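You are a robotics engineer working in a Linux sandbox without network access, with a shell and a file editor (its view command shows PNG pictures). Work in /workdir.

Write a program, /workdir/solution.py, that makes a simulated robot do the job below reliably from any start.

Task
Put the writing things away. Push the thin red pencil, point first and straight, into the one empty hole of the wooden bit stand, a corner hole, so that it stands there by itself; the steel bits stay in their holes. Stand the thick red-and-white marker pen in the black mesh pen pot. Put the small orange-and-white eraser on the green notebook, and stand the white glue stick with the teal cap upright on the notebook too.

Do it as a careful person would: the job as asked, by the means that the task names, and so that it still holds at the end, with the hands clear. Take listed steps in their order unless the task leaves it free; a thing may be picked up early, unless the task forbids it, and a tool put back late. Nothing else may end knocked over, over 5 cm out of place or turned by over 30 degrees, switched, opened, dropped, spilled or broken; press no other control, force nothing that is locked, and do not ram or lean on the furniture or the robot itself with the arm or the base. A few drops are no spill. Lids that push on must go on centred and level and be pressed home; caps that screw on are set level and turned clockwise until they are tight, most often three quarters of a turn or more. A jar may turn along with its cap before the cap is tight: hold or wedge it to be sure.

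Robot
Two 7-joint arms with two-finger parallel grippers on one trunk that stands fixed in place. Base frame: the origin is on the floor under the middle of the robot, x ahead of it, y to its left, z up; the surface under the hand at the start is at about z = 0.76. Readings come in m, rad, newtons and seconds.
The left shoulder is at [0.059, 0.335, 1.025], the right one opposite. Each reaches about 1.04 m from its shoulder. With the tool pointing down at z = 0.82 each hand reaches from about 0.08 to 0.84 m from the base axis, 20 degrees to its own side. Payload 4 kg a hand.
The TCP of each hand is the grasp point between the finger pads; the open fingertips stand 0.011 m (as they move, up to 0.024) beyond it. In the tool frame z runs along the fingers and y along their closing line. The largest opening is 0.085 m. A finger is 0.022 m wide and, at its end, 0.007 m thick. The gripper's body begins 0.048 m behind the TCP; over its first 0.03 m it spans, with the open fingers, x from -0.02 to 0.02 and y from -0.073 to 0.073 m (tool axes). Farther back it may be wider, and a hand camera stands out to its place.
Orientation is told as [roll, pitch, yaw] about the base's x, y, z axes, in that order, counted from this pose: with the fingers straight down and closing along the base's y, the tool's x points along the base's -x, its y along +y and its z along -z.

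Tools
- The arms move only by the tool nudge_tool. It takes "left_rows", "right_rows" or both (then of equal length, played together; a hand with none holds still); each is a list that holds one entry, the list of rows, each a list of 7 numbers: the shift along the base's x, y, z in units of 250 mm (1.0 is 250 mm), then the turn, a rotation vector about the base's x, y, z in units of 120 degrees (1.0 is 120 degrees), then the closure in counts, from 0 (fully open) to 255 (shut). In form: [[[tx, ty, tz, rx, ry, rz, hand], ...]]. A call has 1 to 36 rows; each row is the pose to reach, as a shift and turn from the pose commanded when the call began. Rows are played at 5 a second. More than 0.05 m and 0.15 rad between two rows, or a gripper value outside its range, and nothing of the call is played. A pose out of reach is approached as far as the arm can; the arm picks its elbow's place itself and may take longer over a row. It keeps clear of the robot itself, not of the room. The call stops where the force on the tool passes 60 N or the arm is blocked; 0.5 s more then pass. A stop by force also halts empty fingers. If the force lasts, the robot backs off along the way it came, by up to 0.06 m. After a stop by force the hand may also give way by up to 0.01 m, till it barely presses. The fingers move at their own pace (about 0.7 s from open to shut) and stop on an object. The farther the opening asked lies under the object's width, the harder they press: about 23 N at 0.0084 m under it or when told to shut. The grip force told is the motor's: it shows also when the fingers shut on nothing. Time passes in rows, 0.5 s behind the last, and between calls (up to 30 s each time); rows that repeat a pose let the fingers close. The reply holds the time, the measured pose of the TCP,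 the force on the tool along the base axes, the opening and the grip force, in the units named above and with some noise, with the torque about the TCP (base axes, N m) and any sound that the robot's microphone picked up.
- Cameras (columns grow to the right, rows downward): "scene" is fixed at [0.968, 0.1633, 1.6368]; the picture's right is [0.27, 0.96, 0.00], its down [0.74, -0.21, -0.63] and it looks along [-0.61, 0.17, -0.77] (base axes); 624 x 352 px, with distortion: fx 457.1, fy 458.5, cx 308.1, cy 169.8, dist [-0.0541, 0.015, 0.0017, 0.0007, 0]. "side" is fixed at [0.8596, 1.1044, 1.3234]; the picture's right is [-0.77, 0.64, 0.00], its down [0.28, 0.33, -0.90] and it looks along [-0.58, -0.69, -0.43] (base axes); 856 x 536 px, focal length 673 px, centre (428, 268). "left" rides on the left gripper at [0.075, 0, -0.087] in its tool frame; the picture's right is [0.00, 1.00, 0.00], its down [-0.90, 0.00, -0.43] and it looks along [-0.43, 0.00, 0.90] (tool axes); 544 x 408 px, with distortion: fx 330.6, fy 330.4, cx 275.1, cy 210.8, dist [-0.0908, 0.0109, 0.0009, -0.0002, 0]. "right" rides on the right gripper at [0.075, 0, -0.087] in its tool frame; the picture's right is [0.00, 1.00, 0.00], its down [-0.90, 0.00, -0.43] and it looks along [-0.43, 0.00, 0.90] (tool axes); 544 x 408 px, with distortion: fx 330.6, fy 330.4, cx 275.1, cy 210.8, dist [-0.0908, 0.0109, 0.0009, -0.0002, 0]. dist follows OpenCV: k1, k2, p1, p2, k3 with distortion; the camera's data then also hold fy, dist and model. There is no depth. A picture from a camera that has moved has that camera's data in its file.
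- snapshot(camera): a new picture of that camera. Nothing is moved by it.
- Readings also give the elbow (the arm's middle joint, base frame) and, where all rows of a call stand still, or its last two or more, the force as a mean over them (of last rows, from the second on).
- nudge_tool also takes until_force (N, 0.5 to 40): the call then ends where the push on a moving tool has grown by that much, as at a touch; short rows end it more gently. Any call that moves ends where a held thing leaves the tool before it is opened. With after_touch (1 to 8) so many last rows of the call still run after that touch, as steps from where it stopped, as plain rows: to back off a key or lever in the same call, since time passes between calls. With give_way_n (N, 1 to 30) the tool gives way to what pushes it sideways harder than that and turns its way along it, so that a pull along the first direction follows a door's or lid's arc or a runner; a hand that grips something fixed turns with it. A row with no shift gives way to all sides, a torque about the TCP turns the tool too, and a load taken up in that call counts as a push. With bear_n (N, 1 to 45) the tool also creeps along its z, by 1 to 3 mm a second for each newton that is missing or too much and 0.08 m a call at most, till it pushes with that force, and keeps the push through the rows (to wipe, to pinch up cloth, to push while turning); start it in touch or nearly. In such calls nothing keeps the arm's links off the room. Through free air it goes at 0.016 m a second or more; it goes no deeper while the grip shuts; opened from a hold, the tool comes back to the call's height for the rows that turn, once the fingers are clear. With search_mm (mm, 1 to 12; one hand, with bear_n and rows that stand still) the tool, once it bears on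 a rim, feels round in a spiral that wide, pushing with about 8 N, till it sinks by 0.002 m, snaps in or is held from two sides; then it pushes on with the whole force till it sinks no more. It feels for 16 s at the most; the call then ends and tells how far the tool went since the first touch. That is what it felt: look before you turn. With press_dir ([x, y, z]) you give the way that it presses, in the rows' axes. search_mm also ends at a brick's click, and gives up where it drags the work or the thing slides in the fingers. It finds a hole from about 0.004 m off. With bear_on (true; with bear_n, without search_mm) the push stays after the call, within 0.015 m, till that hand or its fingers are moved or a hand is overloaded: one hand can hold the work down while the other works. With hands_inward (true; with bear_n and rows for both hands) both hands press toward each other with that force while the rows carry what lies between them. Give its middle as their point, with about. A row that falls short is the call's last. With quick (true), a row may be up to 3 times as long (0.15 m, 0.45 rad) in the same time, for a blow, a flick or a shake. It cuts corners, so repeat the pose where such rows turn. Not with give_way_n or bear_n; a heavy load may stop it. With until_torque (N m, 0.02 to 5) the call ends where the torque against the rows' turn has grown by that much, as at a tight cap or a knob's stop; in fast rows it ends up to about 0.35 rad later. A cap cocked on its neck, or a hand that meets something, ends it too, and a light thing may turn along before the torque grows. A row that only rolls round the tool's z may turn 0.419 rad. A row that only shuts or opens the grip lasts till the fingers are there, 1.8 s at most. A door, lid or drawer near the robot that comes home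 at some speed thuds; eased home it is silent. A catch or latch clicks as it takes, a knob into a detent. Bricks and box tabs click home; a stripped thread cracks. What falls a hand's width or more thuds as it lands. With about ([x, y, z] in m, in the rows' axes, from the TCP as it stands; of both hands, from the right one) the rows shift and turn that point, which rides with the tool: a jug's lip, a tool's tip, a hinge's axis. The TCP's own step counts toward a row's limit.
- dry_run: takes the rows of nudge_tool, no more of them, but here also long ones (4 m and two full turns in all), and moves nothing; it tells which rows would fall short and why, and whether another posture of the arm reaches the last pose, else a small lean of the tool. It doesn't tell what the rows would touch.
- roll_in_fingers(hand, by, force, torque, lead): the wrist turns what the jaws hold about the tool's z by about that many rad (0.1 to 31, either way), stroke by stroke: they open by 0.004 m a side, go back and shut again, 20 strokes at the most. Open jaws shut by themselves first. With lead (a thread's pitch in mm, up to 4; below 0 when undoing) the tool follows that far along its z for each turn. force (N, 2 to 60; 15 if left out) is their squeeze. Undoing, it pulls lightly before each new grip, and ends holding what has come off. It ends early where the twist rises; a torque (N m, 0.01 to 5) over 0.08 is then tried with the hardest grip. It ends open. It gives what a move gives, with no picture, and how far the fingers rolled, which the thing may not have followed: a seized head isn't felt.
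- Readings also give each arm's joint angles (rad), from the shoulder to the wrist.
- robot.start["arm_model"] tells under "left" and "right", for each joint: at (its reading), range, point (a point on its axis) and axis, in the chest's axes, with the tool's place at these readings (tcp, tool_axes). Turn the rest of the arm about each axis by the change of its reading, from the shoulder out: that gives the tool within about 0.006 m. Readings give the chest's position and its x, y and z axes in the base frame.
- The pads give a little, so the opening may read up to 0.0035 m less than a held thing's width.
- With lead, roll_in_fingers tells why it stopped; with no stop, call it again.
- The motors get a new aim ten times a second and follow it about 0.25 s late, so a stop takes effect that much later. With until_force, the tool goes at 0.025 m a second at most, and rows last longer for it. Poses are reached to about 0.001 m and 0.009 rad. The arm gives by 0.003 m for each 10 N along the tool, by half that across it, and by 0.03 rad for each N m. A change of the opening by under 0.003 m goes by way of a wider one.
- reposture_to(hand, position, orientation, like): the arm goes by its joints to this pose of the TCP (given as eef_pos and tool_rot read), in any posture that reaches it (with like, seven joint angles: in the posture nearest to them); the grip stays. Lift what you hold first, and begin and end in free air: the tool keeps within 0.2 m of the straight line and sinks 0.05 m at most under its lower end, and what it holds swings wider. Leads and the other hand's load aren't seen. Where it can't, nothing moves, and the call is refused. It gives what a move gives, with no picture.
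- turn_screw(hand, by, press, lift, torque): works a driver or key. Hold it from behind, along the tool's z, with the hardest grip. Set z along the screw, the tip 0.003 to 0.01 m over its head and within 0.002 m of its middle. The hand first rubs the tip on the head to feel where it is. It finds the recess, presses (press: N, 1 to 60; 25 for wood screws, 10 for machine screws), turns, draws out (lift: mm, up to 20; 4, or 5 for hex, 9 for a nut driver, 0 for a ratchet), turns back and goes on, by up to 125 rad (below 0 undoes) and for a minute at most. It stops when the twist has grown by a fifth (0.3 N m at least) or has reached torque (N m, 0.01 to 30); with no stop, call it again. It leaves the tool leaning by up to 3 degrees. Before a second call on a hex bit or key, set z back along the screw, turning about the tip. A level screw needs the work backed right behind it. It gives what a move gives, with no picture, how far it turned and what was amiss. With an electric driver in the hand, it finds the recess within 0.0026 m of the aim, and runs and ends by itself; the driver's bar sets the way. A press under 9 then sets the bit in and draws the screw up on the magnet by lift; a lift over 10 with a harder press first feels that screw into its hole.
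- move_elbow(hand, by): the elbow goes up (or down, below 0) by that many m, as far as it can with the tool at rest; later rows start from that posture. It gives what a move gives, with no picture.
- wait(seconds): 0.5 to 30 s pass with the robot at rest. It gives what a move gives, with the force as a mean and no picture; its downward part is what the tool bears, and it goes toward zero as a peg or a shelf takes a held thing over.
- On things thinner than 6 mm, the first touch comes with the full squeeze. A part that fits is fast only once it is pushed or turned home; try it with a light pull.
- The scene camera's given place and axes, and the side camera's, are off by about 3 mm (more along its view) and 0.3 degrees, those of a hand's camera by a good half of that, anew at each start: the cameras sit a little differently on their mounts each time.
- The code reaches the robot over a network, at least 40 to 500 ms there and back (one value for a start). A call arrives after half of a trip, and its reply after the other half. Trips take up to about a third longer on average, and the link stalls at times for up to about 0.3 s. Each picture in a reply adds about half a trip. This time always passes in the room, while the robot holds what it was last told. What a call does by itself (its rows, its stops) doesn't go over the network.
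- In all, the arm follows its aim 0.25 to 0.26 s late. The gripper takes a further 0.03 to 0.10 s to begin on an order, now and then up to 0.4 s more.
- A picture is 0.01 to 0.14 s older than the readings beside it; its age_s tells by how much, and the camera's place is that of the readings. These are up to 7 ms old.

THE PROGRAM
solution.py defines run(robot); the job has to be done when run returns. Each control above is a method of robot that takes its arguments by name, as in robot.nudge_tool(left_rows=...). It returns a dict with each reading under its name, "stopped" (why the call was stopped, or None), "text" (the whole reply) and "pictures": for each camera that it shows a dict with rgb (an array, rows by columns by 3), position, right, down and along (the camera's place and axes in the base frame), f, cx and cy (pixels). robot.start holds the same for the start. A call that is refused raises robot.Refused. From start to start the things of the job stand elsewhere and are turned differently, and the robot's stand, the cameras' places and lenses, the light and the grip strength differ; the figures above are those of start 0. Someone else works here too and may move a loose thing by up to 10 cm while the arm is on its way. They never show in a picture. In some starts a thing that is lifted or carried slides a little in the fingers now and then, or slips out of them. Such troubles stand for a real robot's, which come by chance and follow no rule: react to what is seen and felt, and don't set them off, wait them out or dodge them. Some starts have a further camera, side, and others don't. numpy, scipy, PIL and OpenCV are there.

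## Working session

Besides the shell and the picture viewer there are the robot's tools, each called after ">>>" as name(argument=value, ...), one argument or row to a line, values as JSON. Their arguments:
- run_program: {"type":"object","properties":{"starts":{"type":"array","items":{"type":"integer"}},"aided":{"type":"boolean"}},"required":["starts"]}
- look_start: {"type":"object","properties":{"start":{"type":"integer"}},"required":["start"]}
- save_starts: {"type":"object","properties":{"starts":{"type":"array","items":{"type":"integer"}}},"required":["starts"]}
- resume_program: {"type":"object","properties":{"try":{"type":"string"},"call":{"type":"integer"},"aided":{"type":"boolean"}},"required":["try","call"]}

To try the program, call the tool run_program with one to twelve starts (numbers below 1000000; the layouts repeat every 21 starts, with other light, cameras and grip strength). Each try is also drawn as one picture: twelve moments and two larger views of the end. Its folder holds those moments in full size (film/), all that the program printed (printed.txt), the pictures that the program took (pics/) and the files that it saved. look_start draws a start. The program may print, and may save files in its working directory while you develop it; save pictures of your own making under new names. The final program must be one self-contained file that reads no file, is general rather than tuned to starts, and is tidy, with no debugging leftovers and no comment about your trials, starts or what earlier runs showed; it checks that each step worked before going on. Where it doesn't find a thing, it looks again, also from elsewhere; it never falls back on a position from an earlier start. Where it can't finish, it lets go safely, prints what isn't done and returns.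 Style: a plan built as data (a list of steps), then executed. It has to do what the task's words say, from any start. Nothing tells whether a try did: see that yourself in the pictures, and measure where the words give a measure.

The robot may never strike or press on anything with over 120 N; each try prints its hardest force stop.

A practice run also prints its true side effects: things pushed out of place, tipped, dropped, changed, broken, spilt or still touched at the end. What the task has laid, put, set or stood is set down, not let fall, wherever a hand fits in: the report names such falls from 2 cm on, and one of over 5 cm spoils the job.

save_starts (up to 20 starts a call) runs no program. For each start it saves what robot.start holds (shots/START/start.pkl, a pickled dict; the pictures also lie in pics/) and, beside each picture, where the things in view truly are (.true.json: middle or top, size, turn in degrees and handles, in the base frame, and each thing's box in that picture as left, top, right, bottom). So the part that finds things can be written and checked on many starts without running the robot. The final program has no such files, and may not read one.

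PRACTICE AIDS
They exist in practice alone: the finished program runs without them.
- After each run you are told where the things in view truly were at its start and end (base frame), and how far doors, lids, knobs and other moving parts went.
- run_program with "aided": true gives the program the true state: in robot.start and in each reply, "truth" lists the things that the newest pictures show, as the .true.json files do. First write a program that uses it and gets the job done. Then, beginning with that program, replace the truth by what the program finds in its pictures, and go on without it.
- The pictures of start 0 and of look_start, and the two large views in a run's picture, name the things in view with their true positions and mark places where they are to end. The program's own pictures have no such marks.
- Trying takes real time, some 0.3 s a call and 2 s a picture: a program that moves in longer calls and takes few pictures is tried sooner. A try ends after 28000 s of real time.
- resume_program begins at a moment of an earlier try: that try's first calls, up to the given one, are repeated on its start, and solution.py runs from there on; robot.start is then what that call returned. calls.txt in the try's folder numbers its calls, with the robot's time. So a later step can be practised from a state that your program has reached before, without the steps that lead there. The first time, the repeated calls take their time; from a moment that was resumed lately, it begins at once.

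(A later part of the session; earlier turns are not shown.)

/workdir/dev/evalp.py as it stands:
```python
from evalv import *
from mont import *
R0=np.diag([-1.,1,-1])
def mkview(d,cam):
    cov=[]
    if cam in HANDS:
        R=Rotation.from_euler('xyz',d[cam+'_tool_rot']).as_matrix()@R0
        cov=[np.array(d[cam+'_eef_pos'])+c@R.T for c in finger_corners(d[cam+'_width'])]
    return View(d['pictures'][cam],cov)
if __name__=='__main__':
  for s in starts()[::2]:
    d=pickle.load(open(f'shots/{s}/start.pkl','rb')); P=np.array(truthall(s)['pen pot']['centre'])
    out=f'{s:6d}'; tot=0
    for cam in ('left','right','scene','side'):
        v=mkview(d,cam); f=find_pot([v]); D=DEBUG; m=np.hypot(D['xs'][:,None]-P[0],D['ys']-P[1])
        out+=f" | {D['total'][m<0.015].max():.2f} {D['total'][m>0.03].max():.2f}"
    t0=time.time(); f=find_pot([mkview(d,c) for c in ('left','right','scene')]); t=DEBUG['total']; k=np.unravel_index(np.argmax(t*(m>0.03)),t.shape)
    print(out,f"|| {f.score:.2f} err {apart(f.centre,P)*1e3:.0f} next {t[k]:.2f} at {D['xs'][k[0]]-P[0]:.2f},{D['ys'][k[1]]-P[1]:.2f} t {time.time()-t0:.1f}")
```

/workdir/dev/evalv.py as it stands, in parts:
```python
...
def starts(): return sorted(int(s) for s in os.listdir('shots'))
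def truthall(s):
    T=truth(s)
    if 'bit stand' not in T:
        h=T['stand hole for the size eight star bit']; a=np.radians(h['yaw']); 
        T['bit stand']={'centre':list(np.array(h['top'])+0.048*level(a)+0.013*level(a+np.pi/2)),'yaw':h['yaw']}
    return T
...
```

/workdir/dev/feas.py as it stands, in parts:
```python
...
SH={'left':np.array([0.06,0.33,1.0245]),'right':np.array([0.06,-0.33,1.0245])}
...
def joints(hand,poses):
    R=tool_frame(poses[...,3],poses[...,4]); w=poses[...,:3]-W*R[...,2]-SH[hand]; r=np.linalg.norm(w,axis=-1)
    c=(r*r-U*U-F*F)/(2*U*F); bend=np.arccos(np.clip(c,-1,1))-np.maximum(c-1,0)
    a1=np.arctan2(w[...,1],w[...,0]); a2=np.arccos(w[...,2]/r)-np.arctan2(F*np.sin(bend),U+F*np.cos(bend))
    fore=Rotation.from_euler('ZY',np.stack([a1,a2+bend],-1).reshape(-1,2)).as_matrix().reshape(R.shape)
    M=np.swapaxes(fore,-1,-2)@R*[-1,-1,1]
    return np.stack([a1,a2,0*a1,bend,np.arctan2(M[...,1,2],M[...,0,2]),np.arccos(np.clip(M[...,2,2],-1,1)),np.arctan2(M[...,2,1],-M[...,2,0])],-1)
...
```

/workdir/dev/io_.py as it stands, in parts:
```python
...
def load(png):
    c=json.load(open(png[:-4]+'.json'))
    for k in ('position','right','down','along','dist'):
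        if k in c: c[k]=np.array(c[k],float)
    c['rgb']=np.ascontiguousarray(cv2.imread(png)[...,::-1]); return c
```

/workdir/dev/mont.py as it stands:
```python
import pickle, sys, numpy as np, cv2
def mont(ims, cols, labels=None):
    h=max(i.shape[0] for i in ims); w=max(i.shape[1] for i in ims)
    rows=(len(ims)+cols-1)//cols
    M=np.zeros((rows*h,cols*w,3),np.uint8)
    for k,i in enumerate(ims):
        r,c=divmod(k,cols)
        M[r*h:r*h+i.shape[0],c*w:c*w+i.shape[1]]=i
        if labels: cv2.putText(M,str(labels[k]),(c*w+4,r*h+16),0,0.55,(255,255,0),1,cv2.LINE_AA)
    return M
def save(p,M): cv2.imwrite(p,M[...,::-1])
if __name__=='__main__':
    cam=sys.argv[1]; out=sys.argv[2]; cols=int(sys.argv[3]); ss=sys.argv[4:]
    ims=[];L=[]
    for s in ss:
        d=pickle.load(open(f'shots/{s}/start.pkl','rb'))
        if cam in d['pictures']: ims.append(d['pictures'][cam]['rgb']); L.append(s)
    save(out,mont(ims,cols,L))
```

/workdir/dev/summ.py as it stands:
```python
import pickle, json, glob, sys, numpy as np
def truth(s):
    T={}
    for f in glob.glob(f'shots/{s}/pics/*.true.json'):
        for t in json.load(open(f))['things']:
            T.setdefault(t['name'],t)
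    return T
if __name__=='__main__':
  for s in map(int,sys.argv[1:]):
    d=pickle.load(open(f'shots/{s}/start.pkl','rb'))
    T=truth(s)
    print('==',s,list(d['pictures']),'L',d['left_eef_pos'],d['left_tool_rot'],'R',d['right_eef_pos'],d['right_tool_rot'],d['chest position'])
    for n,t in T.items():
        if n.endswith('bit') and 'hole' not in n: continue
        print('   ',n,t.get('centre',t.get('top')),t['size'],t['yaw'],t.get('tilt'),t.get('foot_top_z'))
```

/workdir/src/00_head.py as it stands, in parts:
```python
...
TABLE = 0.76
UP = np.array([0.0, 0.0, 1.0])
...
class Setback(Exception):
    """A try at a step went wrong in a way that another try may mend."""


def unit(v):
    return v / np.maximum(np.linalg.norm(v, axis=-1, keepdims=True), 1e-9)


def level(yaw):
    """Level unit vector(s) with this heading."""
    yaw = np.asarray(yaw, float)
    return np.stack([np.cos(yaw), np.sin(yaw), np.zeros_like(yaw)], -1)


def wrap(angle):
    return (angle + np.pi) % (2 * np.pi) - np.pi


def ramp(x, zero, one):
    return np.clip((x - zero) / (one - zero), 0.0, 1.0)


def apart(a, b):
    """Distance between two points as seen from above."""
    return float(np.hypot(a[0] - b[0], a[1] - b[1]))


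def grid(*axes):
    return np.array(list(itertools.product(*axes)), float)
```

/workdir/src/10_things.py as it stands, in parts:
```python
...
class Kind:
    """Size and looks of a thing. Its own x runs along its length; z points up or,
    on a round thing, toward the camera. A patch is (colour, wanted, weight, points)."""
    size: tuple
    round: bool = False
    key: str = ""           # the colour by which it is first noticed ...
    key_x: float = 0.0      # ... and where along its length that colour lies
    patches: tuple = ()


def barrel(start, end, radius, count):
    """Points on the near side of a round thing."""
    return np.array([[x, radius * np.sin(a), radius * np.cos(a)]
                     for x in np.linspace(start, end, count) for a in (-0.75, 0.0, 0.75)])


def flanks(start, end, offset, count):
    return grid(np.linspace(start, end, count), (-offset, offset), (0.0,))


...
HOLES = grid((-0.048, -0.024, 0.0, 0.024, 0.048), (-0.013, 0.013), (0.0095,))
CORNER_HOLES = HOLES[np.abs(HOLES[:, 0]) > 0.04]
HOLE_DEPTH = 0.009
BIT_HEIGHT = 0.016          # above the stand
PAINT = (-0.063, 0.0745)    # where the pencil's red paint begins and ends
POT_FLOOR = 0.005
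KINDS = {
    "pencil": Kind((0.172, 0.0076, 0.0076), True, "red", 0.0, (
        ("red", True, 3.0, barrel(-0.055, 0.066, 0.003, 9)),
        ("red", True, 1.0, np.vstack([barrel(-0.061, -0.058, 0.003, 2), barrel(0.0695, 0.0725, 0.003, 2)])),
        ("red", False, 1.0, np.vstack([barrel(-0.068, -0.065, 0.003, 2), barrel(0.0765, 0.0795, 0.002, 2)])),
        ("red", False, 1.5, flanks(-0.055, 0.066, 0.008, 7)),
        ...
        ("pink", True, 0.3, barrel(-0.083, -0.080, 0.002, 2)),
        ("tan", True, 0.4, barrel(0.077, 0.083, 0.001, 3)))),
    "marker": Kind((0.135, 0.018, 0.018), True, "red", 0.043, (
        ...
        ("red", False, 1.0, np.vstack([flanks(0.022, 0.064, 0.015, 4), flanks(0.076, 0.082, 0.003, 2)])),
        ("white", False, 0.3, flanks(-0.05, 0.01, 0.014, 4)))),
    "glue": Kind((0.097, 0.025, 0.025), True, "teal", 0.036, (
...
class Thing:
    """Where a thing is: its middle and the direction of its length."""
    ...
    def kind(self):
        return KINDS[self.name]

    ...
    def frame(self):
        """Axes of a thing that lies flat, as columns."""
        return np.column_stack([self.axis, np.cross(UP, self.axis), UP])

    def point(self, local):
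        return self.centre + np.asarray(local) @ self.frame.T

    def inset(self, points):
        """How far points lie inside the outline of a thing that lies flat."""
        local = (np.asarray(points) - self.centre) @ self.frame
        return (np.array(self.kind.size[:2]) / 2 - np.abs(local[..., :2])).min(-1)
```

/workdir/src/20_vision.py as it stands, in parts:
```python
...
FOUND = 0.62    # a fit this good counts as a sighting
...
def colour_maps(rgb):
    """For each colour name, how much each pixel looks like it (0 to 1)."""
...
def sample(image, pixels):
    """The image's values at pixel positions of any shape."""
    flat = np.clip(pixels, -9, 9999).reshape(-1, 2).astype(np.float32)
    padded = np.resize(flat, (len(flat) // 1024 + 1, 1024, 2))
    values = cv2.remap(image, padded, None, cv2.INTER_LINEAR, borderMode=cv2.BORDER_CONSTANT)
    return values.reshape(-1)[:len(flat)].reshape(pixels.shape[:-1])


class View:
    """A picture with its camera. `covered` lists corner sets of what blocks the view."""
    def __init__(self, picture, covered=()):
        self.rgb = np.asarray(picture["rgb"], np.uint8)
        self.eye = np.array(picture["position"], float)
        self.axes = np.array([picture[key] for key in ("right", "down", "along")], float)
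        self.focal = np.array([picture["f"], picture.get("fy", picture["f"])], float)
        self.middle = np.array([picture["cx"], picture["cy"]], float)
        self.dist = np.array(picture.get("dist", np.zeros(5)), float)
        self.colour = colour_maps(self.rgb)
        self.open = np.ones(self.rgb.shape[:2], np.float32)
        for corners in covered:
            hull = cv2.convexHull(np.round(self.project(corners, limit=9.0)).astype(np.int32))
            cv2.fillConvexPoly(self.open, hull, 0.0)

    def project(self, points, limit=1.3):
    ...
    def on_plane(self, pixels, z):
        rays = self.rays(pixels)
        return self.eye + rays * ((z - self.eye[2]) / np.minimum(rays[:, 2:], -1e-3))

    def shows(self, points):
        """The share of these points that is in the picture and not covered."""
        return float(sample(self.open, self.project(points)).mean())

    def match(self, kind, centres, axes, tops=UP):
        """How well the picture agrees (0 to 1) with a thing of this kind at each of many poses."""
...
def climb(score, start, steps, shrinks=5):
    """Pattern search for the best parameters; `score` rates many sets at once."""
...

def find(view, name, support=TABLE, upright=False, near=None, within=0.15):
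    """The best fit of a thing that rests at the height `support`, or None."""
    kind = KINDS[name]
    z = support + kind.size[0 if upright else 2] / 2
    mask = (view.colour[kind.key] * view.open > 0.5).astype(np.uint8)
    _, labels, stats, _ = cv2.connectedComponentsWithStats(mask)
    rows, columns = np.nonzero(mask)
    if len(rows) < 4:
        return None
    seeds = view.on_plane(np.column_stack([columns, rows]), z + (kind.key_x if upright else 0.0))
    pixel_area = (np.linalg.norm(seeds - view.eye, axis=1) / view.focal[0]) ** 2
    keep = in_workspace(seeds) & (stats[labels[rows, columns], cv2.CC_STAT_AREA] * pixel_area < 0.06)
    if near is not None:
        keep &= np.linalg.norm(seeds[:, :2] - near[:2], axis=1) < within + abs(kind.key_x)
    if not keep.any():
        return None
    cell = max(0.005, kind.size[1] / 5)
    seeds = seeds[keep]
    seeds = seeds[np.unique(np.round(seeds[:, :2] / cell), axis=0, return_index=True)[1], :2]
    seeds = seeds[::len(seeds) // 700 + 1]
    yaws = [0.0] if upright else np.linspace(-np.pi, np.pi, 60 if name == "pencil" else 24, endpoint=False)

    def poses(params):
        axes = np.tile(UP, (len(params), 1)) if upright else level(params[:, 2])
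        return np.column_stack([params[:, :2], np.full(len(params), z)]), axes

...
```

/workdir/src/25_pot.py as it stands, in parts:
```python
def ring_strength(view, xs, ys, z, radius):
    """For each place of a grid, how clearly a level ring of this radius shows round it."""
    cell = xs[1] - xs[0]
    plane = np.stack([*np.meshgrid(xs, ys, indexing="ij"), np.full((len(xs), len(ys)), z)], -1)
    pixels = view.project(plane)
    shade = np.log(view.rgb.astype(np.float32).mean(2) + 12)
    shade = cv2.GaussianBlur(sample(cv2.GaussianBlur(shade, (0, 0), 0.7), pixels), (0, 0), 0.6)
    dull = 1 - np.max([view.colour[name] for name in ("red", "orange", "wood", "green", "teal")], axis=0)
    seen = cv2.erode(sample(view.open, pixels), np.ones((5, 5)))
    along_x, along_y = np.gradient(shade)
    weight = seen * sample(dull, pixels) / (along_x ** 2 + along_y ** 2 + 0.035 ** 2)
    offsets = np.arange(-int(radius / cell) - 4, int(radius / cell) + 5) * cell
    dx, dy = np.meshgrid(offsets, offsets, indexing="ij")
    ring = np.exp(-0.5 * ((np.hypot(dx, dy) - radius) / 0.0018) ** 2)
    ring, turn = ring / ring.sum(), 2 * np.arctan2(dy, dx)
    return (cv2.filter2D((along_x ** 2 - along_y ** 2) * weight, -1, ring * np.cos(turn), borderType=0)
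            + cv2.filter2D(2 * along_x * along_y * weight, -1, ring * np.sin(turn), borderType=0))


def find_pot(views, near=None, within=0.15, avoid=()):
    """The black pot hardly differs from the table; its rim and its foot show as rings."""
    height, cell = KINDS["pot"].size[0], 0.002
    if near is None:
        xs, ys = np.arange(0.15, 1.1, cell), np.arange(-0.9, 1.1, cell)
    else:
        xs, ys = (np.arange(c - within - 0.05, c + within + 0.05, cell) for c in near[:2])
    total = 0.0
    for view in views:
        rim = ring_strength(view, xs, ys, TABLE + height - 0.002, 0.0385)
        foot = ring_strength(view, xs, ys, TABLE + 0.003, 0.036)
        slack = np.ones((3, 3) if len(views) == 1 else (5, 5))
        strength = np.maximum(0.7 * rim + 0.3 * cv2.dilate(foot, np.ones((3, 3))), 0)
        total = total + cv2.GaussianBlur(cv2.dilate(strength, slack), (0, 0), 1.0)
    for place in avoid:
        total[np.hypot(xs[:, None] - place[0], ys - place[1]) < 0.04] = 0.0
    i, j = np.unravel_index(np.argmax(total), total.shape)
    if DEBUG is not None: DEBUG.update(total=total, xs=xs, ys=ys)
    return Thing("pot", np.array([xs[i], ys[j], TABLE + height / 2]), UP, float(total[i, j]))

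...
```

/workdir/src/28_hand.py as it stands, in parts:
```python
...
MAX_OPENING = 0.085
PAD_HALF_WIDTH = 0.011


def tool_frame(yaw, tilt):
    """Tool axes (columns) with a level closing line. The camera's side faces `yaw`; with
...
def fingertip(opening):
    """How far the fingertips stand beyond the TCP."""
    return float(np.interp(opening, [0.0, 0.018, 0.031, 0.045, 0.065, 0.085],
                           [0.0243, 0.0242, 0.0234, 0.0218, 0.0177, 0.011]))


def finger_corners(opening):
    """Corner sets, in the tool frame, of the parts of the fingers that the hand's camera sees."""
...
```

View /workdir/view/a.png

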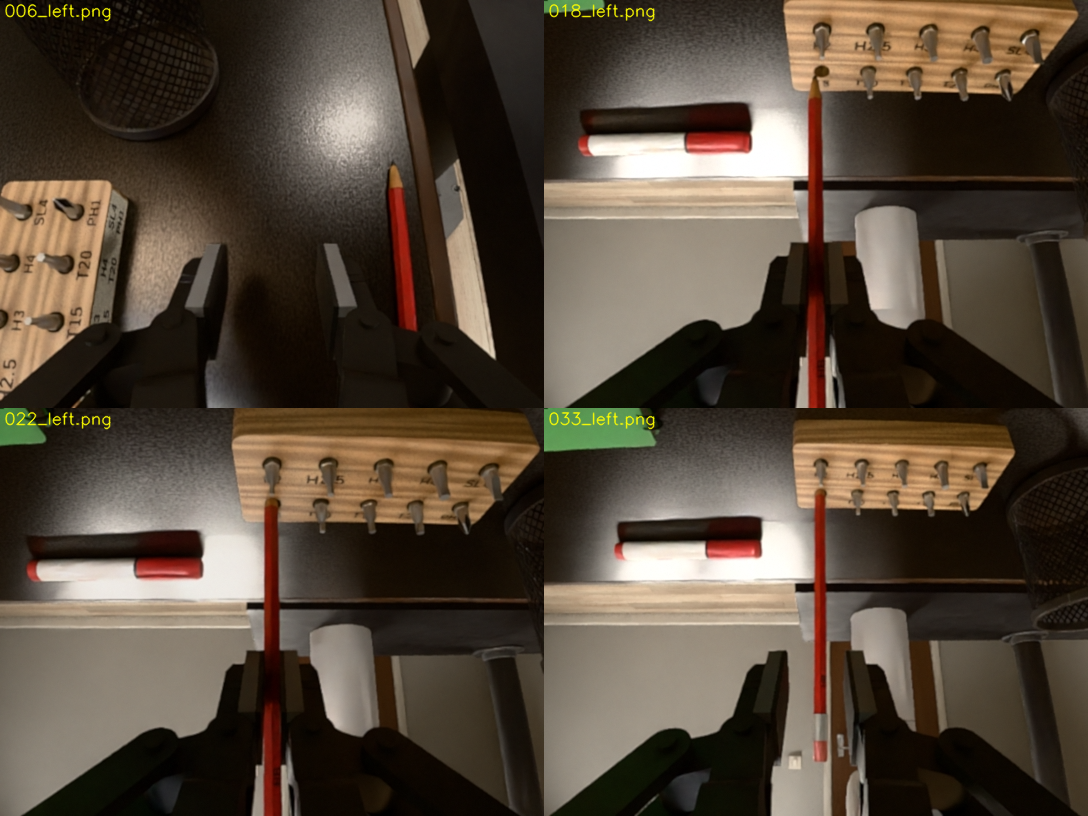

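```bash
cd /workdir && sed -i '/DEBUG/d' src/25_pot.py && python3 - <<'E'
s=open('src/25_pot.py').read().rstrip()+'\n'
open('src/25_pot.py','w').write(s)
s=open('src/28_hand.py').read()
s+='''

def hand_balls(opening):
    """Balls (x, y, z, radius) in the tool frame that enclose the hand up to the wrist."""
    tip, gap = fingertip(opening), opening / 2
    finger = np.array([[0, gap + 0.001, tip - 0.010, 0.010], [0, gap + 0.003, tip - 0.028, 0.012],
                       [0, gap + 0.015, tip - 0.050, 0.016], [0, gap / 2 + 0.034, -0.060, 0.020]])
    body = [[0, 0, -0.088, 0.040], [0, 0, -0.130, 0.045], [0, 0, -0.170, 0.055], [0, 0, -0.220, 0.050],
            [0, 0, -0.265, 0.050], [0, 0, -0.310, 0.060], [0.083, 0, -0.100, 0.028], [-0.048, 0, -0.110, 0.030]]
    return np.vstack([finger, finger * [1, -1, 1, 1], body])


def pose_of(position, yaw, tilt):
    """Poses are rows of five numbers: the TCP's place, yaw and tilt."""
    position, yaw, tilt = np.asarray(position, float), np.asarray(yaw, float), np.asarray(tilt, float)
    return np.stack(np.broadcast_arrays(*np.moveaxis(position, -1, 0), yaw, tilt), -1)


def axes_of(poses):
    return tool_frame(poses[..., 3], poses[..., 4])


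def pose_with(local, at, yaw, tilt):
    """The pose(s) that bring a point of the tool frame to the place `at`."""
    return pose_of(at - tool_frame(yaw, tilt) @ np.asarray(local, float), yaw, tilt)


def moved(poses, up=0.0, back=0.0, aside=0.0):
    """Poses raised, drawn back along the fingers, or shifted level toward the camera's side."""
    shift = up * UP - back * axes_of(poses)[..., 2] + aside * level(poses[..., 3])
    return pose_of(poses[..., :3] + shift, poses[..., 3], poses[..., 4])


def looking_at(point, yaw, tilt, distance):
    """The pose(s) from which the hand's camera sees a point clear of the fingers."""
    return pose_with(CAMERA + distance * CLEAR_SIGHT, point, yaw, tilt)


@dataclass
class Load:
    """What a hand holds, in the tool frame. `down` is to point down when it is put away."""
    name: str
    centre: np.ndarray
    axis: np.ndarray
    down: np.ndarray
    width: float

    @property
    def foot(self):
        return self.centre + self.down * KINDS[self.name].size[0 if abs(self.down @ self.axis) > 0.7 else 2] / 2

    @property
    def tilt(self):
        """The tool's tilt at which it is the right way up."""
        return float(np.arctan2(-self.down[0], self.down[2]))

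    def balls(self):
        length, width, _ = KINDS[self.name].size
        spine = self.centre + np.linspace(-1, 1, 5)[:, None] * self.axis * (length - width) / 2
        return np.column_stack([spine, np.full(5, width / 2)])

    def corners(self):
        balls = self.balls()
        return (balls[[0, -1], None, :3] + grid(*[(-1, 1)] * 3) * (balls[0, 3] + 0.001)).reshape(-1, 3)
'''
s=s.replace("PAD_HALF_WIDTH = 0.011\n","PAD_HALF_WIDTH = 0.011\nCAMERA = np.array([0.075, 0.0, -0.087])\nCLEAR_SIGHT = np.array([-0.2, 0.0, 0.98])\n")
open('src/28_hand.py','w').write(s)
E
cat > src/30_model.py <<'E'


# ---------------------------------------------------------------- choosing poses and routes

UPPER_ARM, FOREARM, WRIST_TO_TCP = 0.4208, 0.3143, 0.3095
JOINT_SIGNS = {"left": np.array([-1, 1, 1, 1, 1, 1, 1]), "right": np.array([1, 1, -1, 1, -1, 1, -1])}
# Lowest and highest angles: shoulder swing (outward), elbow, forearm roll, wrist, tool roll.
EASY = np.array([[-0.8, 0.6, -1.8, 0.5, -2.4], [1.8, 2.2, 1.8, 1.7, 2.4]])
UTMOST = np.array([[-1.5, 0.2, -2.8, 0.12, -3.4], [2.4, 2.5, 2.8, 1.98, 3.4]])
RULED_OUT = 100.0           # costs are counted in seconds; this much means "not this way"
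SPEED, TURN_SPEED = 0.22, 0.66
CRUISE = TABLE + 0.11       # on the way, hand and load stay above this ...
BERTH = 0.03                # ... and this far from every known thing
YAWS = np.linspace(-np.pi, np.pi, 24, endpoint=False)


def posture(shoulder, poses):
    """Joint angles, elbow and wrist of the arm with its elbow up."""
    axes = axes_of(poses)
    wrist = poses[..., :3] - WRIST_TO_TCP * axes[..., 2]
    way = wrist - shoulder
    reach = np.linalg.norm(way, axis=-1)
    cosine = (reach ** 2 - UPPER_ARM ** 2 - FOREARM ** 2) / (2 * UPPER_ARM * FOREARM)
    bend = np.arccos(np.clip(cosine, -1, 1)) - np.maximum(cosine - 1, 0)
    swing = np.arctan2(way[..., 1], way[..., 0])
    lean = np.arccos(way[..., 2] / reach) - np.arctan2(FOREARM * np.sin(bend), UPPER_ARM + FOREARM * np.cos(bend))
    forearm = tool_frame(swing, np.pi - lean - bend) * [-1, -1, 1]
    hand = np.swapaxes(forearm, -1, -2) @ axes * [-1, -1, 1]
    angles = [swing, lean, np.zeros_like(lean), bend, np.arctan2(hand[..., 1, 2], hand[..., 0, 2]),
              np.arccos(np.clip(hand[..., 2, 2], -1, 1)), np.arctan2(hand[..., 2, 1], -hand[..., 2, 0])]
    return np.stack(angles, -1), wrist - FOREARM * forearm[..., 2], wrist


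def strain(shoulder, angles):
    """The cost of postures near the ends of the joints' ranges."""
    angles = angles[..., [0, 3, 4, 5, 6]] * [np.sign(shoulder[1]), 1, 1, 1, 1]
    excess = np.maximum(((angles[..., None, :] - EASY) / (UTMOST - EASY)).max(-2), 0)
    return (5 * excess ** 2 + RULED_OUT * ramp(excess, 1.0, 1.1)).sum(-1)


def placed(shoulder, poses, balls):
    """Middles and radii of the tool's balls and of the forearm's at these poses."""
    _, elbow, wrist = posture(shoulder, poses)
    middles = poses[..., None, :3] + balls[:, :3] @ np.swapaxes(axes_of(poses), -1, -2)
    forearm = wrist[..., None, :] + np.array([[0.25], [0.5], [0.75]]) * (elbow - wrist)[..., None, :]
    return np.concatenate([middles, forearm], -2), np.append(balls[:, 3], [0.055] * 3)


def posts_of(thing):
    """Upright cylinders (x, y, radius, top) that enclose a thing."""
    length, width, _ = thing.kind.size
    if thing.upright:
        return [[*thing.centre[:2], thing.kind.sway + width / 2, thing.top]]
    if thing.name == "notebook":
        return []
    along = np.linspace(-1, 1, int(length / 0.03) + 1) * (length - width) / 2
    top = thing.top + (BIT_HEIGHT if thing.name == "stand" else 0.0)
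    return [[*(thing.centre + x * thing.axis)[:2], 0.55 * width, top] for x in along]


def gaps(middles, radii, posts):
    """Each ball's distance from the nearest post."""
    beside = np.hypot(middles[..., :1] - posts[:, 0], middles[..., 1:2] - posts[:, 1]) - posts[:, 2]
    above = middles[..., 2:] - posts[:, 3]
    outside = np.hypot(np.maximum(beside, 0), np.maximum(above, 0))
    return (outside + np.minimum(np.maximum(beside, above), 0)).min(-1) - radii


def pose_cost(shoulder, poses, balls, posts):
    """The cost of poses that strain the arm or bring it close to things."""
    gap = gaps(*placed(shoulder, poses, balls), posts).min(-1)
    return (strain(shoulder, posture(shoulder, poses)[0])
            + 10 * ramp(gap, BERTH, 0.0) ** 2 + RULED_OUT * ramp(gap, 0.002, -0.004))


def duration(steps):
    """How long the arm takes for these changes of pose."""
    return np.maximum(np.linalg.norm(steps[..., :3], axis=-1) / SPEED,
                      np.linalg.norm(steps[..., 3:], axis=-1) / TURN_SPEED)


def nearest_turn(poses, start):
    """The same poses with their yaw counted the short way round from `start`."""
    return pose_of(poses[..., :3], start[3] + wrap(poses[..., 3] - start[3]), poses[..., 4])


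def route_cost(shoulder, roll, routes, balls, posts):
    """The cost of routes of equally many corners; `roll` is the last joint's present angle."""
    steps = np.diff(routes, axis=1)
    share = np.linspace(0, 1, 12, endpoint=False)[:, None]
    poses = (routes[:, :-1, None] + share * steps[:, :, None]).reshape(len(routes), -1, 5)
    poses = np.concatenate([poses, routes[:, -1:]], 1)
    angles = np.unwrap(posture(shoulder, poses)[0], axis=1)
    angles[..., 6] += 2 * np.pi * np.round((roll - angles[:, :1, 6]) / (2 * np.pi))
    strains = strain(shoulder, angles)
    middles, radii = placed(shoulder, poses, balls)
    gap, height = gaps(middles, radii, posts), middles[..., 2] - radii
    least_gap, least_height = BERTH, CRUISE
    for end in (slice(0, 1), slice(-1, None)):
        away = middles - middles[:, end]
        least_gap = np.minimum(least_gap, gap[:, end] - 0.002 + 0.25 * np.linalg.norm(away, axis=-1))
        least_height = np.minimum(least_height, height[:, end] - 0.004 + 0.7 * np.linalg.norm(away[..., :2], axis=-1))
    closeness = np.maximum(least_gap - gap, 0).max((1, 2)) + 0.4 * np.maximum(least_height - height, 0).max((1, 2))
    length = duration(steps).sum(1) + 2 * np.linalg.norm(steps[..., :3], axis=-1).sum(1)
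    return length + np.maximum(strains.max(1) - strains[:, 0], strains[:, -1]) + RULED_OUT * closeness / 0.015


def best_route(start, goal, cost):
    """Bends the straight way at two corners for as long as that lowers its cost."""
    rng = np.random.default_rng(0)
    route = np.linspace(start, goal, 4)
    raised = np.array([[start, moved(start, up=up), moved(goal, up=max(start[2] + up - goal[2], 0)), goal]
                       for up in (0.03, 0.06, 0.1, 0.15, 0.2, 0.26)])
    trials = np.concatenate([route[None], raised])
    for spread in (1.0, 1.0, 0.7, 0.7, 0.5, 0.5, 0.3, 0.3, 0.2):
        costs = cost(trials)
        route = trials[np.argmin(costs)]
        trials = np.repeat(route[None], 40, 0)
        changes = rng.normal(size=(36, 2, 5)) * (rng.random((36, 2, 5)) < 0.3)
        trials[4:, 1:3] += changes * spread * [0.05, 0.05, 0.07, 0.6, 0.4]
        trials[1:4] += np.array([0.15, 0.4, 1.0])[:, None, None] * (np.linspace(start, goal, 4) - route)
    return route, float(costs.min())
E
cat > src/40_arm.py <<'E'


# ---------------------------------------------------------------- moving

ROW_TIME = 0.2
TOOL_AT_REST = np.diag([-1.0, 1.0, -1.0])   # the tool's axes at roll, pitch and yaw 0
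SHUT = 0.0


def spread_along(corners, shares):
    """Poses at these shares of the time that a route takes."""
    times = np.append(0, np.cumsum(duration(np.diff(corners, axis=0)) + 1e-6))
    return np.column_stack([np.interp(shares * times[-1], times, values) for values in corners.T])


class Arm:
    """One arm with its hand and camera."""

    def __init__(self, robot, hand):
        self.robot, self.hand, self.reading = robot, hand, robot.start
        chest = np.array(robot.start["chest position"])
        base = np.array(robot.start["arm_model"][hand]["point"][0])
        self.shoulder = chest + [base[0], base[1], 0.0] @ np.array(robot.start["chest axes"])
        self.opening = MAX_OPENING
        self.load = None

    def read(self, name):
        return np.array(self.reading[f"{self.hand}_{name}"], float)

    @property
    def position(self):
        return self.read("eef_pos")

    @property
    def axes(self):
        return Rotation.from_euler("xyz", self.read("tool_rot")).as_matrix() @ TOOL_AT_REST

    @property
    def pose(self):
        axes = self.axes
        return pose_of(self.position, np.arctan2(axes[0, 1], -axes[1, 1]), np.arctan2(axes[2, 0], -axes[2, 2]))

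    def in_room(self, local):
        return self.position + np.asarray(local) @ self.axes.T

    def in_tool(self, point):
        return (point - self.position) @ self.axes

    def balls(self):
        if self.load is None:
            return hand_balls(self.opening)
        return np.vstack([hand_balls(self.load.width), self.load.balls()])

    def view(self, picture=None):
        """What the hand's camera sees past the fingers and their load."""
        picture = picture or self.robot.snapshot(camera=self.hand)["pictures"][self.hand]
        covered = finger_corners(float(self.read("width"))) + ([self.load.corners()] if self.load else [])
        return View(picture, [self.in_room(corners) for corners in covered])

    def rows(self, poses):
        turns = Rotation.from_matrix(axes_of(poses) @ self.axes.T).as_rotvec() / np.radians(120)
        closure = 255 if self.opening == SHUT else np.clip(round((MAX_OPENING - self.opening) * 3000), 0, 255)
        rows = np.column_stack([(poses[:, :3] - self.position) / 0.25, turns, np.full(len(poses), closure)])
        return {f"{self.hand}_rows": [rows.tolist()]}

    def call(self, control, **arguments):
        """Makes a move, checks that the load is still there and tells whether the move was stopped."""
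        try:
            self.reading = control(**arguments)
        except self.robot.Refused as refusal:
            raise Setback(f"a move was refused: {refusal}") from None
        if self.load and self.read("width") < 0.55 * self.load.width:
            name, self.load = self.load.name, None
            raise Slipped(f"the {name} slipped out of the fingers")
        return bool(self.reading["stopped"])

    def follow(self, *corners):
        """Goes through these poses in straight lines, starting and ending gently."""
        corners = np.array([self.pose, *corners])
        corners[:, 3] = np.unwrap(corners[:, 3])
        count = int(np.ceil(duration(np.diff(corners, axis=0)).sum() / ROW_TIME - 1.4))
        pace = np.array([0.5] + [1.0] * max(count, 0) + [0.65, 0.3, 0.08])
        poses = spread_along(corners, np.cumsum(pace) / pace.sum())
        turned = np.linalg.norm(np.diff(poses[:, 3:], axis=0), axis=1).sum()
        for part in np.array_split(poses, max(len(poses) // 36, int(turned / 2.8)) + 1):
            if self.call(self.robot.nudge_tool, **self.rows(part)):
                raise Setback(f"the {self.hand} arm was stopped on its way")
        miss = nearest_turn(corners[-1], self.pose) - self.pose
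        if np.linalg.norm(miss[:3]) > 0.008 or np.linalg.norm(miss[3:]) > 0.05:
            raise Setback(f"the {self.hand} arm fell short of its goal")

    def lower(self, pose, force, step=0.003):
        """Goes down to a pose slowly, first lining up with it, and tells whether it met something."""
        drop = self.position[2] - pose[2]
        count = int(np.clip(np.ceil(drop / step), 1, 35))
        poses = np.array([moved(pose, up=drop * share) for share in np.linspace(1, 0, count + 1)])
        return self.call(self.robot.nudge_tool, until_force=force, **self.rows(poses))

    def set_fingers(self, opening):
        self.opening = opening
        self.call(self.robot.nudge_tool, **self.rows(np.tile(self.pose, (2, 1))))

    def reaches(self, corners):
        """Asks the robot whether the arm can go through these poses from where it is."""
        corners = np.array([self.pose, *corners])
        corners[:, 3] = np.unwrap(corners[:, 3])
        try:
            reply = self.robot.dry_run(**self.rows(spread_along(corners, np.linspace(0, 1, 37)[1:])))
        except self.robot.Refused:
            return False
        return "fall short" not in reply["text"]

    def travel(self, goal, posts, then=()):
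        """Goes round the posts to a pose from which the poses `then` can be reached.
        Tells whether there was such a way."""
        start, balls = self.pose, self.balls()
        roll = JOINT_SIGNS[self.hand][6] * self.read("joint angles")[6]
        short = nearest_turn(goal, start)
        long = short - [0, 0, 0, 2 * np.pi * np.sign(short[3] - start[3]), 0]
        ends = [short, long] if abs(short[3] - start[3]) > 0.1 else [short]
        routes = [best_route(start, end, lambda routes: route_cost(self.shoulder, roll, routes, balls, posts))
                  for end in ends]
        for route, cost in sorted(routes, key=lambda entry: entry[1]):
            corners = spread_along(route, np.linspace(0, 1, 61)[1:])
            if cost < RULED_OUT and self.reaches([*corners, *then]):
                self.follow(*corners)
                return True
        return False

    def unwind(self):
        """Rises, then goes by the joints into an easy posture in front of the shoulder."""
        self.follow(moved(self.pose, up=max(TABLE + 0.42 - self.position[2], 0.0)))
        pose = pose_of([self.shoulder[0] + 0.4, self.shoulder[1], TABLE + 0.42], 0.0, 0.0)
        self.call(self.robot.reposture_to, hand=self.hand, position=pose[:3].tolist(),
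                  orientation=Rotation.from_matrix(axes_of(pose) @ TOOL_AT_REST).as_euler("xyz").tolist(),
                  like=(JOINT_SIGNS[self.hand] * posture(self.shoulder, pose)[0]).tolist())
E
python3 - <<'E'
import re
s=open('/workdir/src/00_head.py').read()
s=s.replace('''another try may mend."""
''','''another try may mend."""


class Slipped(Setback):
    """The held thing has left the fingers."""
''')
open('/workdir/src/00_head.py','w').write(s)
s=open('/workdir/src/10_things.py').read()
s=s.replace("    patches: tuple = ()\n","    patches: tuple = ()\n    sway: float = 0.0       # how far its top may lean out when it stands\n")
s=s.replace("""flanks(-0.05, 0.01, 0.014, 4)))),""","""flanks(-0.05, 0.01, 0.014, 4))), 0.045),""")
s=s.replace("""barrel(0.077, 0.083, 0.001, 3)))),""","""barrel(0.077, 0.083, 0.001, 3))), 0.008),""")
open('/workdir/src/10_things.py','w').write(s)
E
python3 - <<'E'
import sys,os,time; os.chdir('/workdir'); sys.path.insert(0,'dev')
import feas
exec(''.join(open(f'src/{f}').read() for f in sorted(os.listdir('src')) if f<'41'))
rng=np.random.default_rng(1)
P=np.column_stack([rng.uniform(.3,.7,5),rng.uniform(0,.7,5),rng.uniform(.8,1,5),rng.uniform(-3,3,5),rng.uniform(-.8,.8,5)])
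sh=feas.SH['left']; a,e,w=posture(sh,P)
print(np.abs(a-feas.joints('left',P)).max(), np.linalg.norm(e-sh,axis=1))
posts=np.array([[.39,.243,.04,.858],[.407,.428,.012,.942],[.436,.132,.013,.857]]*5)
t=time.time()
st=np.array([.32,.38,.785,-np.pi/2,np.pi/4]); load=Load('pencil',np.array([.016,0,.045]),np.array([.707,0,.707]),np.array([.707,0,.707]),.007)
balls=np.vstack([hand_balls(.007),load.balls()]); posts=np.array([[.39,.243,.04,.858],[.436,.132,.013,.857]]*7)
r,c=best_route(st,np.array([.45,.44,.93,-3.5,-np.pi/4]),lambda r:route_cost(sh,2.9,r,balls,posts))
np.set_printoptions(precision=2,suppress=True); print(r,c,time.time()-t)
E
```

```text
4.440892098500626e-16 [0.4208 0.4208 0.4208 0.4208 0.4208]
[[ 0.32  0.38  0.79 -1.57  0.79]
 [ 0.33  0.39  0.87 -2.02  0.49]
 [ 0.39  0.43  1.01 -3.04 -0.32]
 [ 0.45  0.44  0.93 -3.5  -0.79]] 156.8745989649218 0.23035407066345215
```

```bash
cd /workdir && cat > dev/evalh.py <<'E'
from evalv import *
from evalp import mkview
from mont import *
def feats(v,st):
    out=[]
    for c in CORNER_HOLES:
        pts=st.point(c+grid((-0.001,0,0.001),(-0.001,0,0.001),(0.002,0.005,0.008,0.011)))
        px=v.project(pts); rgb=np.stack([sample(np.ascontiguousarray(v.rgb[...,k]).astype(np.float32),px) for k in range(3)],-1)
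        out.append(((rgb[:,0]-rgb[:,2]).sum()/(rgb[:,0]+rgb[:,2]+1).sum()))
    return np.array(out)
ims=[];L=[];res=[]
for s in starts():
    d=pickle.load(open(f'shots/{s}/start.pkl','rb')); T=truthall(s); H=np.array(T['stand hole for the size eight star bit']['top'])
    for cam in HANDS:
        v=mkview(d,cam); st=find(v,'stand',near=np.array(T['bit stand']['centre']))
        if st is None or st.score<0.75 or v.shows(st.point(HOLES))<0.99: continue
        f=feats(v,st); k=np.argmin([apart(p,H) for p in st.point(CORNER_HOLES)]); others=np.delete(f,k)
        el=np.degrees(np.arcsin(unit(v.eye-st.centre)[2]))
        res.append((f[k]-others.max(),s,cam,round(f[k],2),round(others.max(),2),round(el),round(apart(st.point(CORNER_HOLES[k]),H)*1e3,1)))
        c=v.project(st.centre).astype(int); im=cv2.getRectSubPix(v.rgb,(130,130),(float(c[0]),float(c[1]))); ims.append(cv2.resize(im,None,fx=2,fy=2,interpolation=cv2.INTER_CUBIC)); L.append(f'{s} {res[-1][0]:.2f}')
o=np.argsort([r[0] for r in res]); print(len(res)); 
for i in o[:12]: print(res[i])
print(np.percentile([r[0] for r in res],[10,25,50,90]))
save('view/a.png',mont([ims[i] for i in o[:8]]+[ims[i] for i in o[-4:]],4,[L[i] for i in o[:8]]+[L[i] for i in o[-4:]]))
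E
python3 dev/evalh.py
```

```text
84
(np.float32(-0.4447281), 2, 'right', np.float32(0.24), np.float32(0.69), 55, 24.6)
(np.float32(-0.3551809), 900069, 'right', np.float32(0.27), np.float32(0.62), 53, 18.8)
(np.float32(-0.24031922), 14, 'right', np.float32(0.29), np.float32(0.53), 55, 2.3)
(np.float32(-0.20801958), 900063, 'right', np.float32(0.29), np.float32(0.5), 53, 26.3)
(np.float32(-0.19985905), 14, 'left', np.float32(0.3), np.float32(0.5), 55, 2.4)
(np.float32(-0.19184163), 900075, 'right', np.float32(0.38), np.float32(0.57), 55, 7.1)
(np.float32(-0.16546819), 56, 'left', np.float32(0.27), np.float32(0.43), 55, 2.8)
(np.float32(-0.16494152), 23, 'right', np.float32(0.3), np.float32(0.47), 54, 3.7)
(np.float32(-0.16478744), 900078, 'right', np.float32(0.29), np.float32(0.46), 52, 2.6)
(np.float32(-0.15587029), 30, 'left', np.float32(0.25), np.float32(0.41), 49, 27.7)
(np.float32(-0.15514818), 900070, 'right', np.float32(0.39), np.float32(0.55), 57, 2.2)
(np.float32(-0.13275066), 50, 'right', np.float32(0.29), np.float32(0.42), 54, 4.4)
[-0.1621123  -0.06395926 -0.00275228  0.17629502]
```

View /workdir/view/a.png

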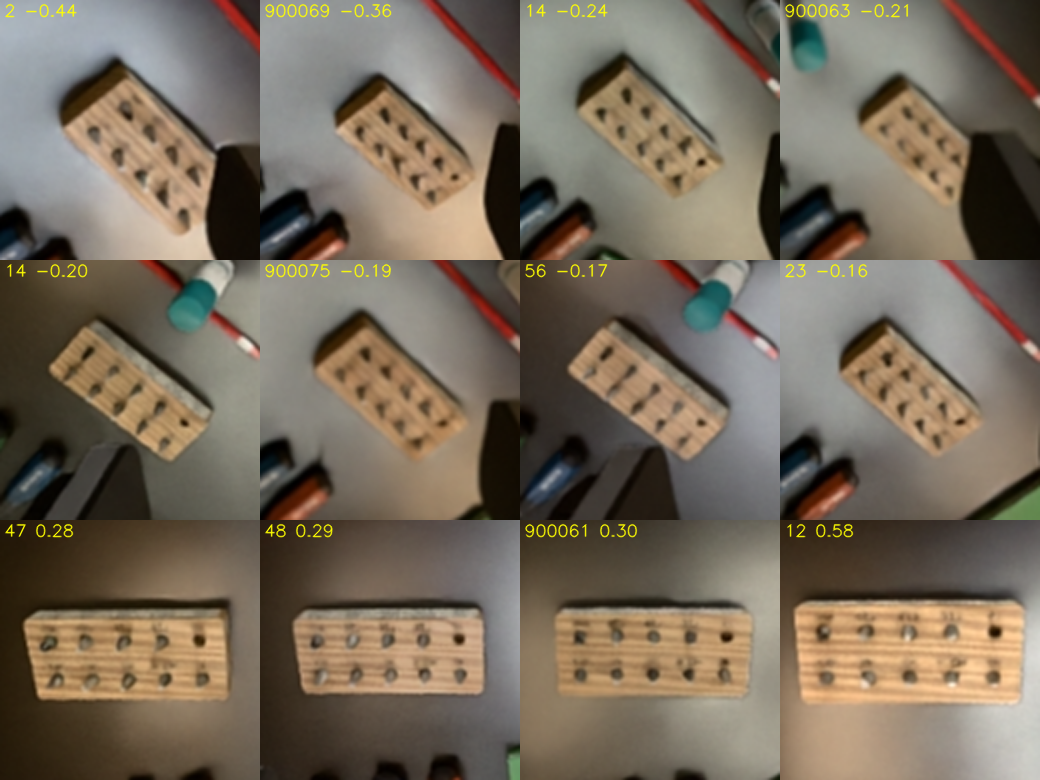

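```bash
cd /workdir && python3 - <<'E'
s=open('src/20_vision.py').read()
s=s.replace('''def find(view, name, support=TABLE, upright=False, near=None, within=0.15):
    """The best fit of a thing that rests at the height `support`, or None."""
    kind = KINDS[name]
    z = support + kind.size[0 if upright else 2] / 2''','''def find(view, name, support=TABLE, upright=0, near=None, within=0.15, avoid=()):
    """The best fit of a thing that rests at the height `support`, or None. It lies flat, or
    stands with its x pointing up (`upright` 1) or down (-1)."""
    kind = KINDS[name]
    z = support + kind.size[0 if upright else 2] / 2''')
s=s.replace("z + (kind.key_x if upright else 0.0))","z + upright * kind.key_x)")
s=s.replace('''    if not keep.any():''','''    for place in avoid:
        keep &= np.linalg.norm(seeds[:, :2] - place[:2], axis=1) > kind.size[0] / 2
    if not keep.any():''')
s=s.replace("np.tile(UP, (len(params), 1))","np.tile(upright * UP, (len(params), 1))")
s=s.replace('''        self.colour = colour_maps(self.rgb)
''','''        self.colour = colour_maps(self.rgb)
        self.shade = np.log(self.rgb.astype(np.float32).mean(2) + 12)
''')
open('src/20_vision.py','w').write(s)
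s=open('src/25_pot.py').read()
s=s.replace('''    shade = np.log(view.rgb.astype(np.float32).mean(2) + 12)
    shade = cv2.GaussianBlur(sample(cv2.GaussianBlur(shade, (0, 0), 0.7), pixels), (0, 0), 0.6)
''','''    shade = cv2.GaussianBlur(sample(cv2.GaussianBlur(view.shade, (0, 0), 0.7), pixels), (0, 0), 0.6)
''')
open('src/25_pot.py','w').write(s)
s=open('src/30_model.py').read()
s=s.replace('''    if thing.name == "notebook":
        return []
''','''    if thing.name == "notebook":
        return [[*thing.point([x, y, 0])[:2], 0.038, thing.top] for x, y in grid((-0.072, 0, 0.072), (-0.043, 0.043))]
''')
open('src/30_model.py','w').write(s)
s=open('src/40_arm.py').read()
s=s.replace('''    def rows(self, poses):
        turns = Rotation.from_matrix(axes_of(poses) @ self.axes.T).as_rotvec() / np.radians(120)
        closure = 255 if self.opening == SHUT else np.clip(round((MAX_OPENING - self.opening) * 3000), 0, 255)
        rows = np.column_stack([(poses[:, :3] - self.position) / 0.25, turns, np.full(len(poses), closure)])
        return {f"{self.hand}_rows": [rows.tolist()]}
''','''    def rows(self, poses=None):
        """The rows that go through these poses, or one that stands still."""
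        changes = np.zeros((1, 6))
        if poses is not None:
            turns = Rotation.from_matrix(axes_of(poses) @ self.axes.T).as_rotvec()
            changes = np.hstack([(poses[:, :3] - self.position) / 0.25, turns / np.radians(120)])
        closure = min(round((MAX_OPENING - self.opening) * 3000), 255)
        return {f"{self.hand}_rows": [[[*change, closure] for change in changes.tolist()]]}
''')
s=s.replace("**self.rows(np.tile(self.pose, (2, 1))))","**self.rows())")
open('src/40_arm.py','w').write(s)
E
cat > src/26_stand.py <<'E'


def circle(radius, count=12):
    return radius * level(np.linspace(-np.pi, np.pi, count, endpoint=False))


def fit_holes(view, stand):
    """The stand placed more exactly by its pattern of holes; the score says how clear that is."""
    shade = cv2.GaussianBlur(view.shade, (0, 0), 1.0)
    inner = np.vstack([circle(0.0025, 6), [0.003 * UP, 0.006 * UP]])

    def score(params):
        along = level(params[:, 2])
        frames = np.stack([along, np.cross(UP, along), np.broadcast_to(UP, along.shape)], 1)
        centres = np.column_stack([params[:, :2], np.full(len(params), stand.centre[2])])
        holes = (centres[:, None] + HOLES @ frames)[:, :, None]
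        around = view.project(holes + circle(0.009, 8))
        contrast = np.median(sample(shade, around), -1) - sample(shade, view.project(holes + inner)).mean(-1)
        seen = sample(view.open, around).min(-1)
        return (seen * np.tanh(contrast / 0.5) * sample(view.colour["wood"], around).mean(-1) + (1 - seen) * 0.2).mean(-1)

    shifts = grid(np.arange(-0.03, 0.031, 0.003), np.arange(-0.012, 0.013, 0.003), (-0.06, 0.0, 0.06))
    guesses = np.column_stack([stand.point(shifts * [1, 1, 0])[:, :2], stand.yaw + shifts[:, 2]])
    params, clarity = climb(score, guesses[np.argmax(score(guesses))], [0.001, 0.001, 0.02], shrinks=3)
    return Thing("stand", np.append(params[:2], stand.centre[2]), level(params[2]), clarity)


def emptiness(view, holes):
    """For each hole, how brown it is inside: an empty one shows wood, the others steel."""
    pixels = view.project(holes[:, None] + np.vstack([circle(0.0012, 6) + z * UP for z in (0.0, 0.002, 0.004)]))
    red, blue = (sample(view.rgb[..., channel].astype(np.float32), pixels).sum(1) for channel in (0, 2))
    return (red - blue) / (red + blue + 1)


def centre_hole(view, hole):
    """The middle of the dark disc nearest to where the hole is thought to be, and its contrast."""
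    offsets = np.arange(-0.004, 0.0041, 0.00025)
    places = hole + grid(offsets, offsets, (0.0,))
    inside, outside = (sample(view.shade, view.project(places[:, None] + circle(radius, 24)))
                       for radius in (0.003, 0.005))
    contrast = np.tanh((outside - inside) / 0.5).mean(1)
    return places[np.argmax(contrast)], float(contrast.max())


def pencil_point(view, tip, axis):
    """Where the pencil's point seems to be, from the end of its paint; `tip` is a guess at it."""
    across = unit(np.cross(axis, view.eye - tip))
    near_side = 0.0033 * np.cross(across, axis)
    lengths, sides = np.arange(-0.06, 0.04, 0.0004), np.arange(-0.012, 0.0121, 0.0003)
    red = sample(view.colour["red"],
                 view.project(tip + near_side + lengths[:, None, None] * axis + sides[:, None] * across))
    widths = red.sum(1)
    painted = int(np.argmax(widths < 0.5 * np.median(widths[:30])))
    if painted < 30:
        raise Setback("the pencil's point can't be made out")
    side = np.average(sides, weights=red[painted - 30:painted - 5].sum(0))
    return tip + (lengths[painted] + KINDS["pencil"].size[0] / 2 - PAINT[1]) * axis + side * across


def find_in_pot(view, pot):
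    """The best fit of the marker standing in the pot, however it leans."""
    kind, floor = KINDS["marker"], TABLE + POT_FLOOR
    places = np.vstack([[[0, 0, 0]], circle(0.014, 6), circle(0.028, 12)])[:, :2]
    guesses = np.array([[*foot, *rim] for foot in places for rim in places])
    fits = []
    for way_up in (1, -1):
        def poses(params):
            feet = np.column_stack([pot.centre[:2] + params[:, :2], np.full(len(params), floor)])
            axes = unit(np.column_stack([params[:, 2:] - params[:, :2], np.full(len(params), pot.top - floor)]))
            return feet + axes * kind.size[0] / 2, way_up * axes

        def score(params):
            inside = np.maximum(np.hypot(*params[:, :2].T), np.hypot(*params[:, 2:].T)) < 0.036
            return view.match(kind, *poses(params)) * inside

        params, quality = climb(score, guesses[np.argmax(score(guesses))], [0.004] * 4, shrinks=2)
        fits.append(Thing("marker", *(value[0] for value in poses(params[None])), quality))
    return max(fits, key=lambda fit: fit.score)
E
cat > src/50_desk.py <<'E'


# ---------------------------------------------------------------- knowing where things are

SURE = {"pot": 0.45, **{name: 0.76 for name in KINDS if name != "pot"}}    # scores that settle a close look
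CHANGE_OF_HAND = 8.0
VANTAGES = ((0.45, 0.3), (0.45, 0.75), (0.8, 0.45), (0.8, 0.0), (0.45, -0.1), (0.5, -0.5))


class Desk:
    """The robot's two arms and all that it knows about the things on the table."""

    def __init__(self, robot):
        self.robot = robot
        self.arms = {hand: Arm(robot, hand) for hand in HANDS}
        self.arm = None         # the one at work
        self.things = {}
        self.sure = set()       # seen well by a hand's camera
        self.put_away = set()
        self.last_seen = {}
        self.mistaken = {name: [] for name in KINDS}
        self.hole = None        # the empty one, in the stand's own frame
        self.failed = []        # (hand, pose) that could not be reached or did not work
        pictures = robot.start["pictures"]
        self.fixed_cameras = [camera for camera in pictures if camera not in HANDS]
        for hand, arm in self.arms.items():
            self.notice(arm.view(pictures[hand]), KINDS)
        self.survey([self.arms[camera].view(picture) if camera in HANDS else View(picture)
                     for camera, picture in pictures.items()], [name for name in KINDS if name not in self.sure])

    def posts(self, *without):
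        """All that is to be kept clear of, the robot's own columns included."""
        columns = [[*arm.shoulder[:2], 0.06, arm.shoulder[2] + 0.06] for arm in self.arms.values()]
        return np.array([[0.0, 0.0, 0.05, 2.0], *columns,
                         *(post for name, thing in self.things.items() if name not in without
                           for post in posts_of(thing))])

    def sight(self, view, name, near=None):
        """The best fit of a thing that is still about, standing or lying, on the table or the notebook."""
        avoid = self.mistaken[name] if near is None else ()
        if name == "pot":
            return find_pot([view], near, avoid=avoid)
        fits = [find(view, name, TABLE, upright, near, avoid=avoid) for upright in ((1, 0) if name == "glue" else (0,))]
        fit = max(filter(None, fits), key=lambda fit: fit.score + 0.03 * fit.upright, default=None)
        notebook = self.things.get("notebook")
        if fit and notebook and name not in ("notebook", "stand") and notebook.inset(fit.centre) > 0:
            return find(view, name, notebook.top, int(fit.upright), fit.centre, 0.06)
        return fit

    def believe(self, thing):
        old = self.things.get(thing.name)
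        if thing.name in ("stand", "notebook") and old and thing.axis @ old.axis < 0:
            thing = replace(thing, axis=-thing.axis)
        self.things[thing.name] = thing
        self.last_seen[thing.name] = thing.centre

    def forget(self, name):
        self.things.pop(name, None)
        self.sure.discard(name)
        self.put_away.discard(name)
        if name == "stand":
            self.hole = None

    def notice(self, view, names):
        """Takes in those of these things that a hand's camera shows whole and beyond doubt."""
        for name in names:
            known = self.things.get(name)
            if known and view.shows(outline_of(known)) < 0.9:
                continue
            fit = self.sight(view, name, known and known.centre)
            if fit and fit.score > SURE[name] + (0.0 if known else 0.08) and view.shows(outline_of(fit)) > 0.9:
                self.believe(fit)
                self.sure.add(name)

    def survey(self, views, names):
        """Takes for each thing the place that most of these pictures agree on."""
        for name in names:
            if name == "pot":
                pot = find_pot(views, avoid=self.mistaken[name])
                fits = [pot] if pot.score > 0.25 * len(views) ** 0.7 else []
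            else:
                fits = [fit for fit in (self.sight(view, name) for view in views) if fit and fit.score > FOUND + 0.05]
            if fits:
                self.believe(max(fits, key=lambda fit: fit.score + sum(
                    other.score - FOUND for other in fits if apart(fit.centre, other.centre) < 0.04)))

    def fixed_views(self):
        return [View(self.robot.snapshot(camera=camera)["pictures"][camera]) for camera in self.fixed_cameras]

    def locate(self, name, sure=False):
        """A thing's place. If it isn't known, it is looked for: where it last was, then all over."""
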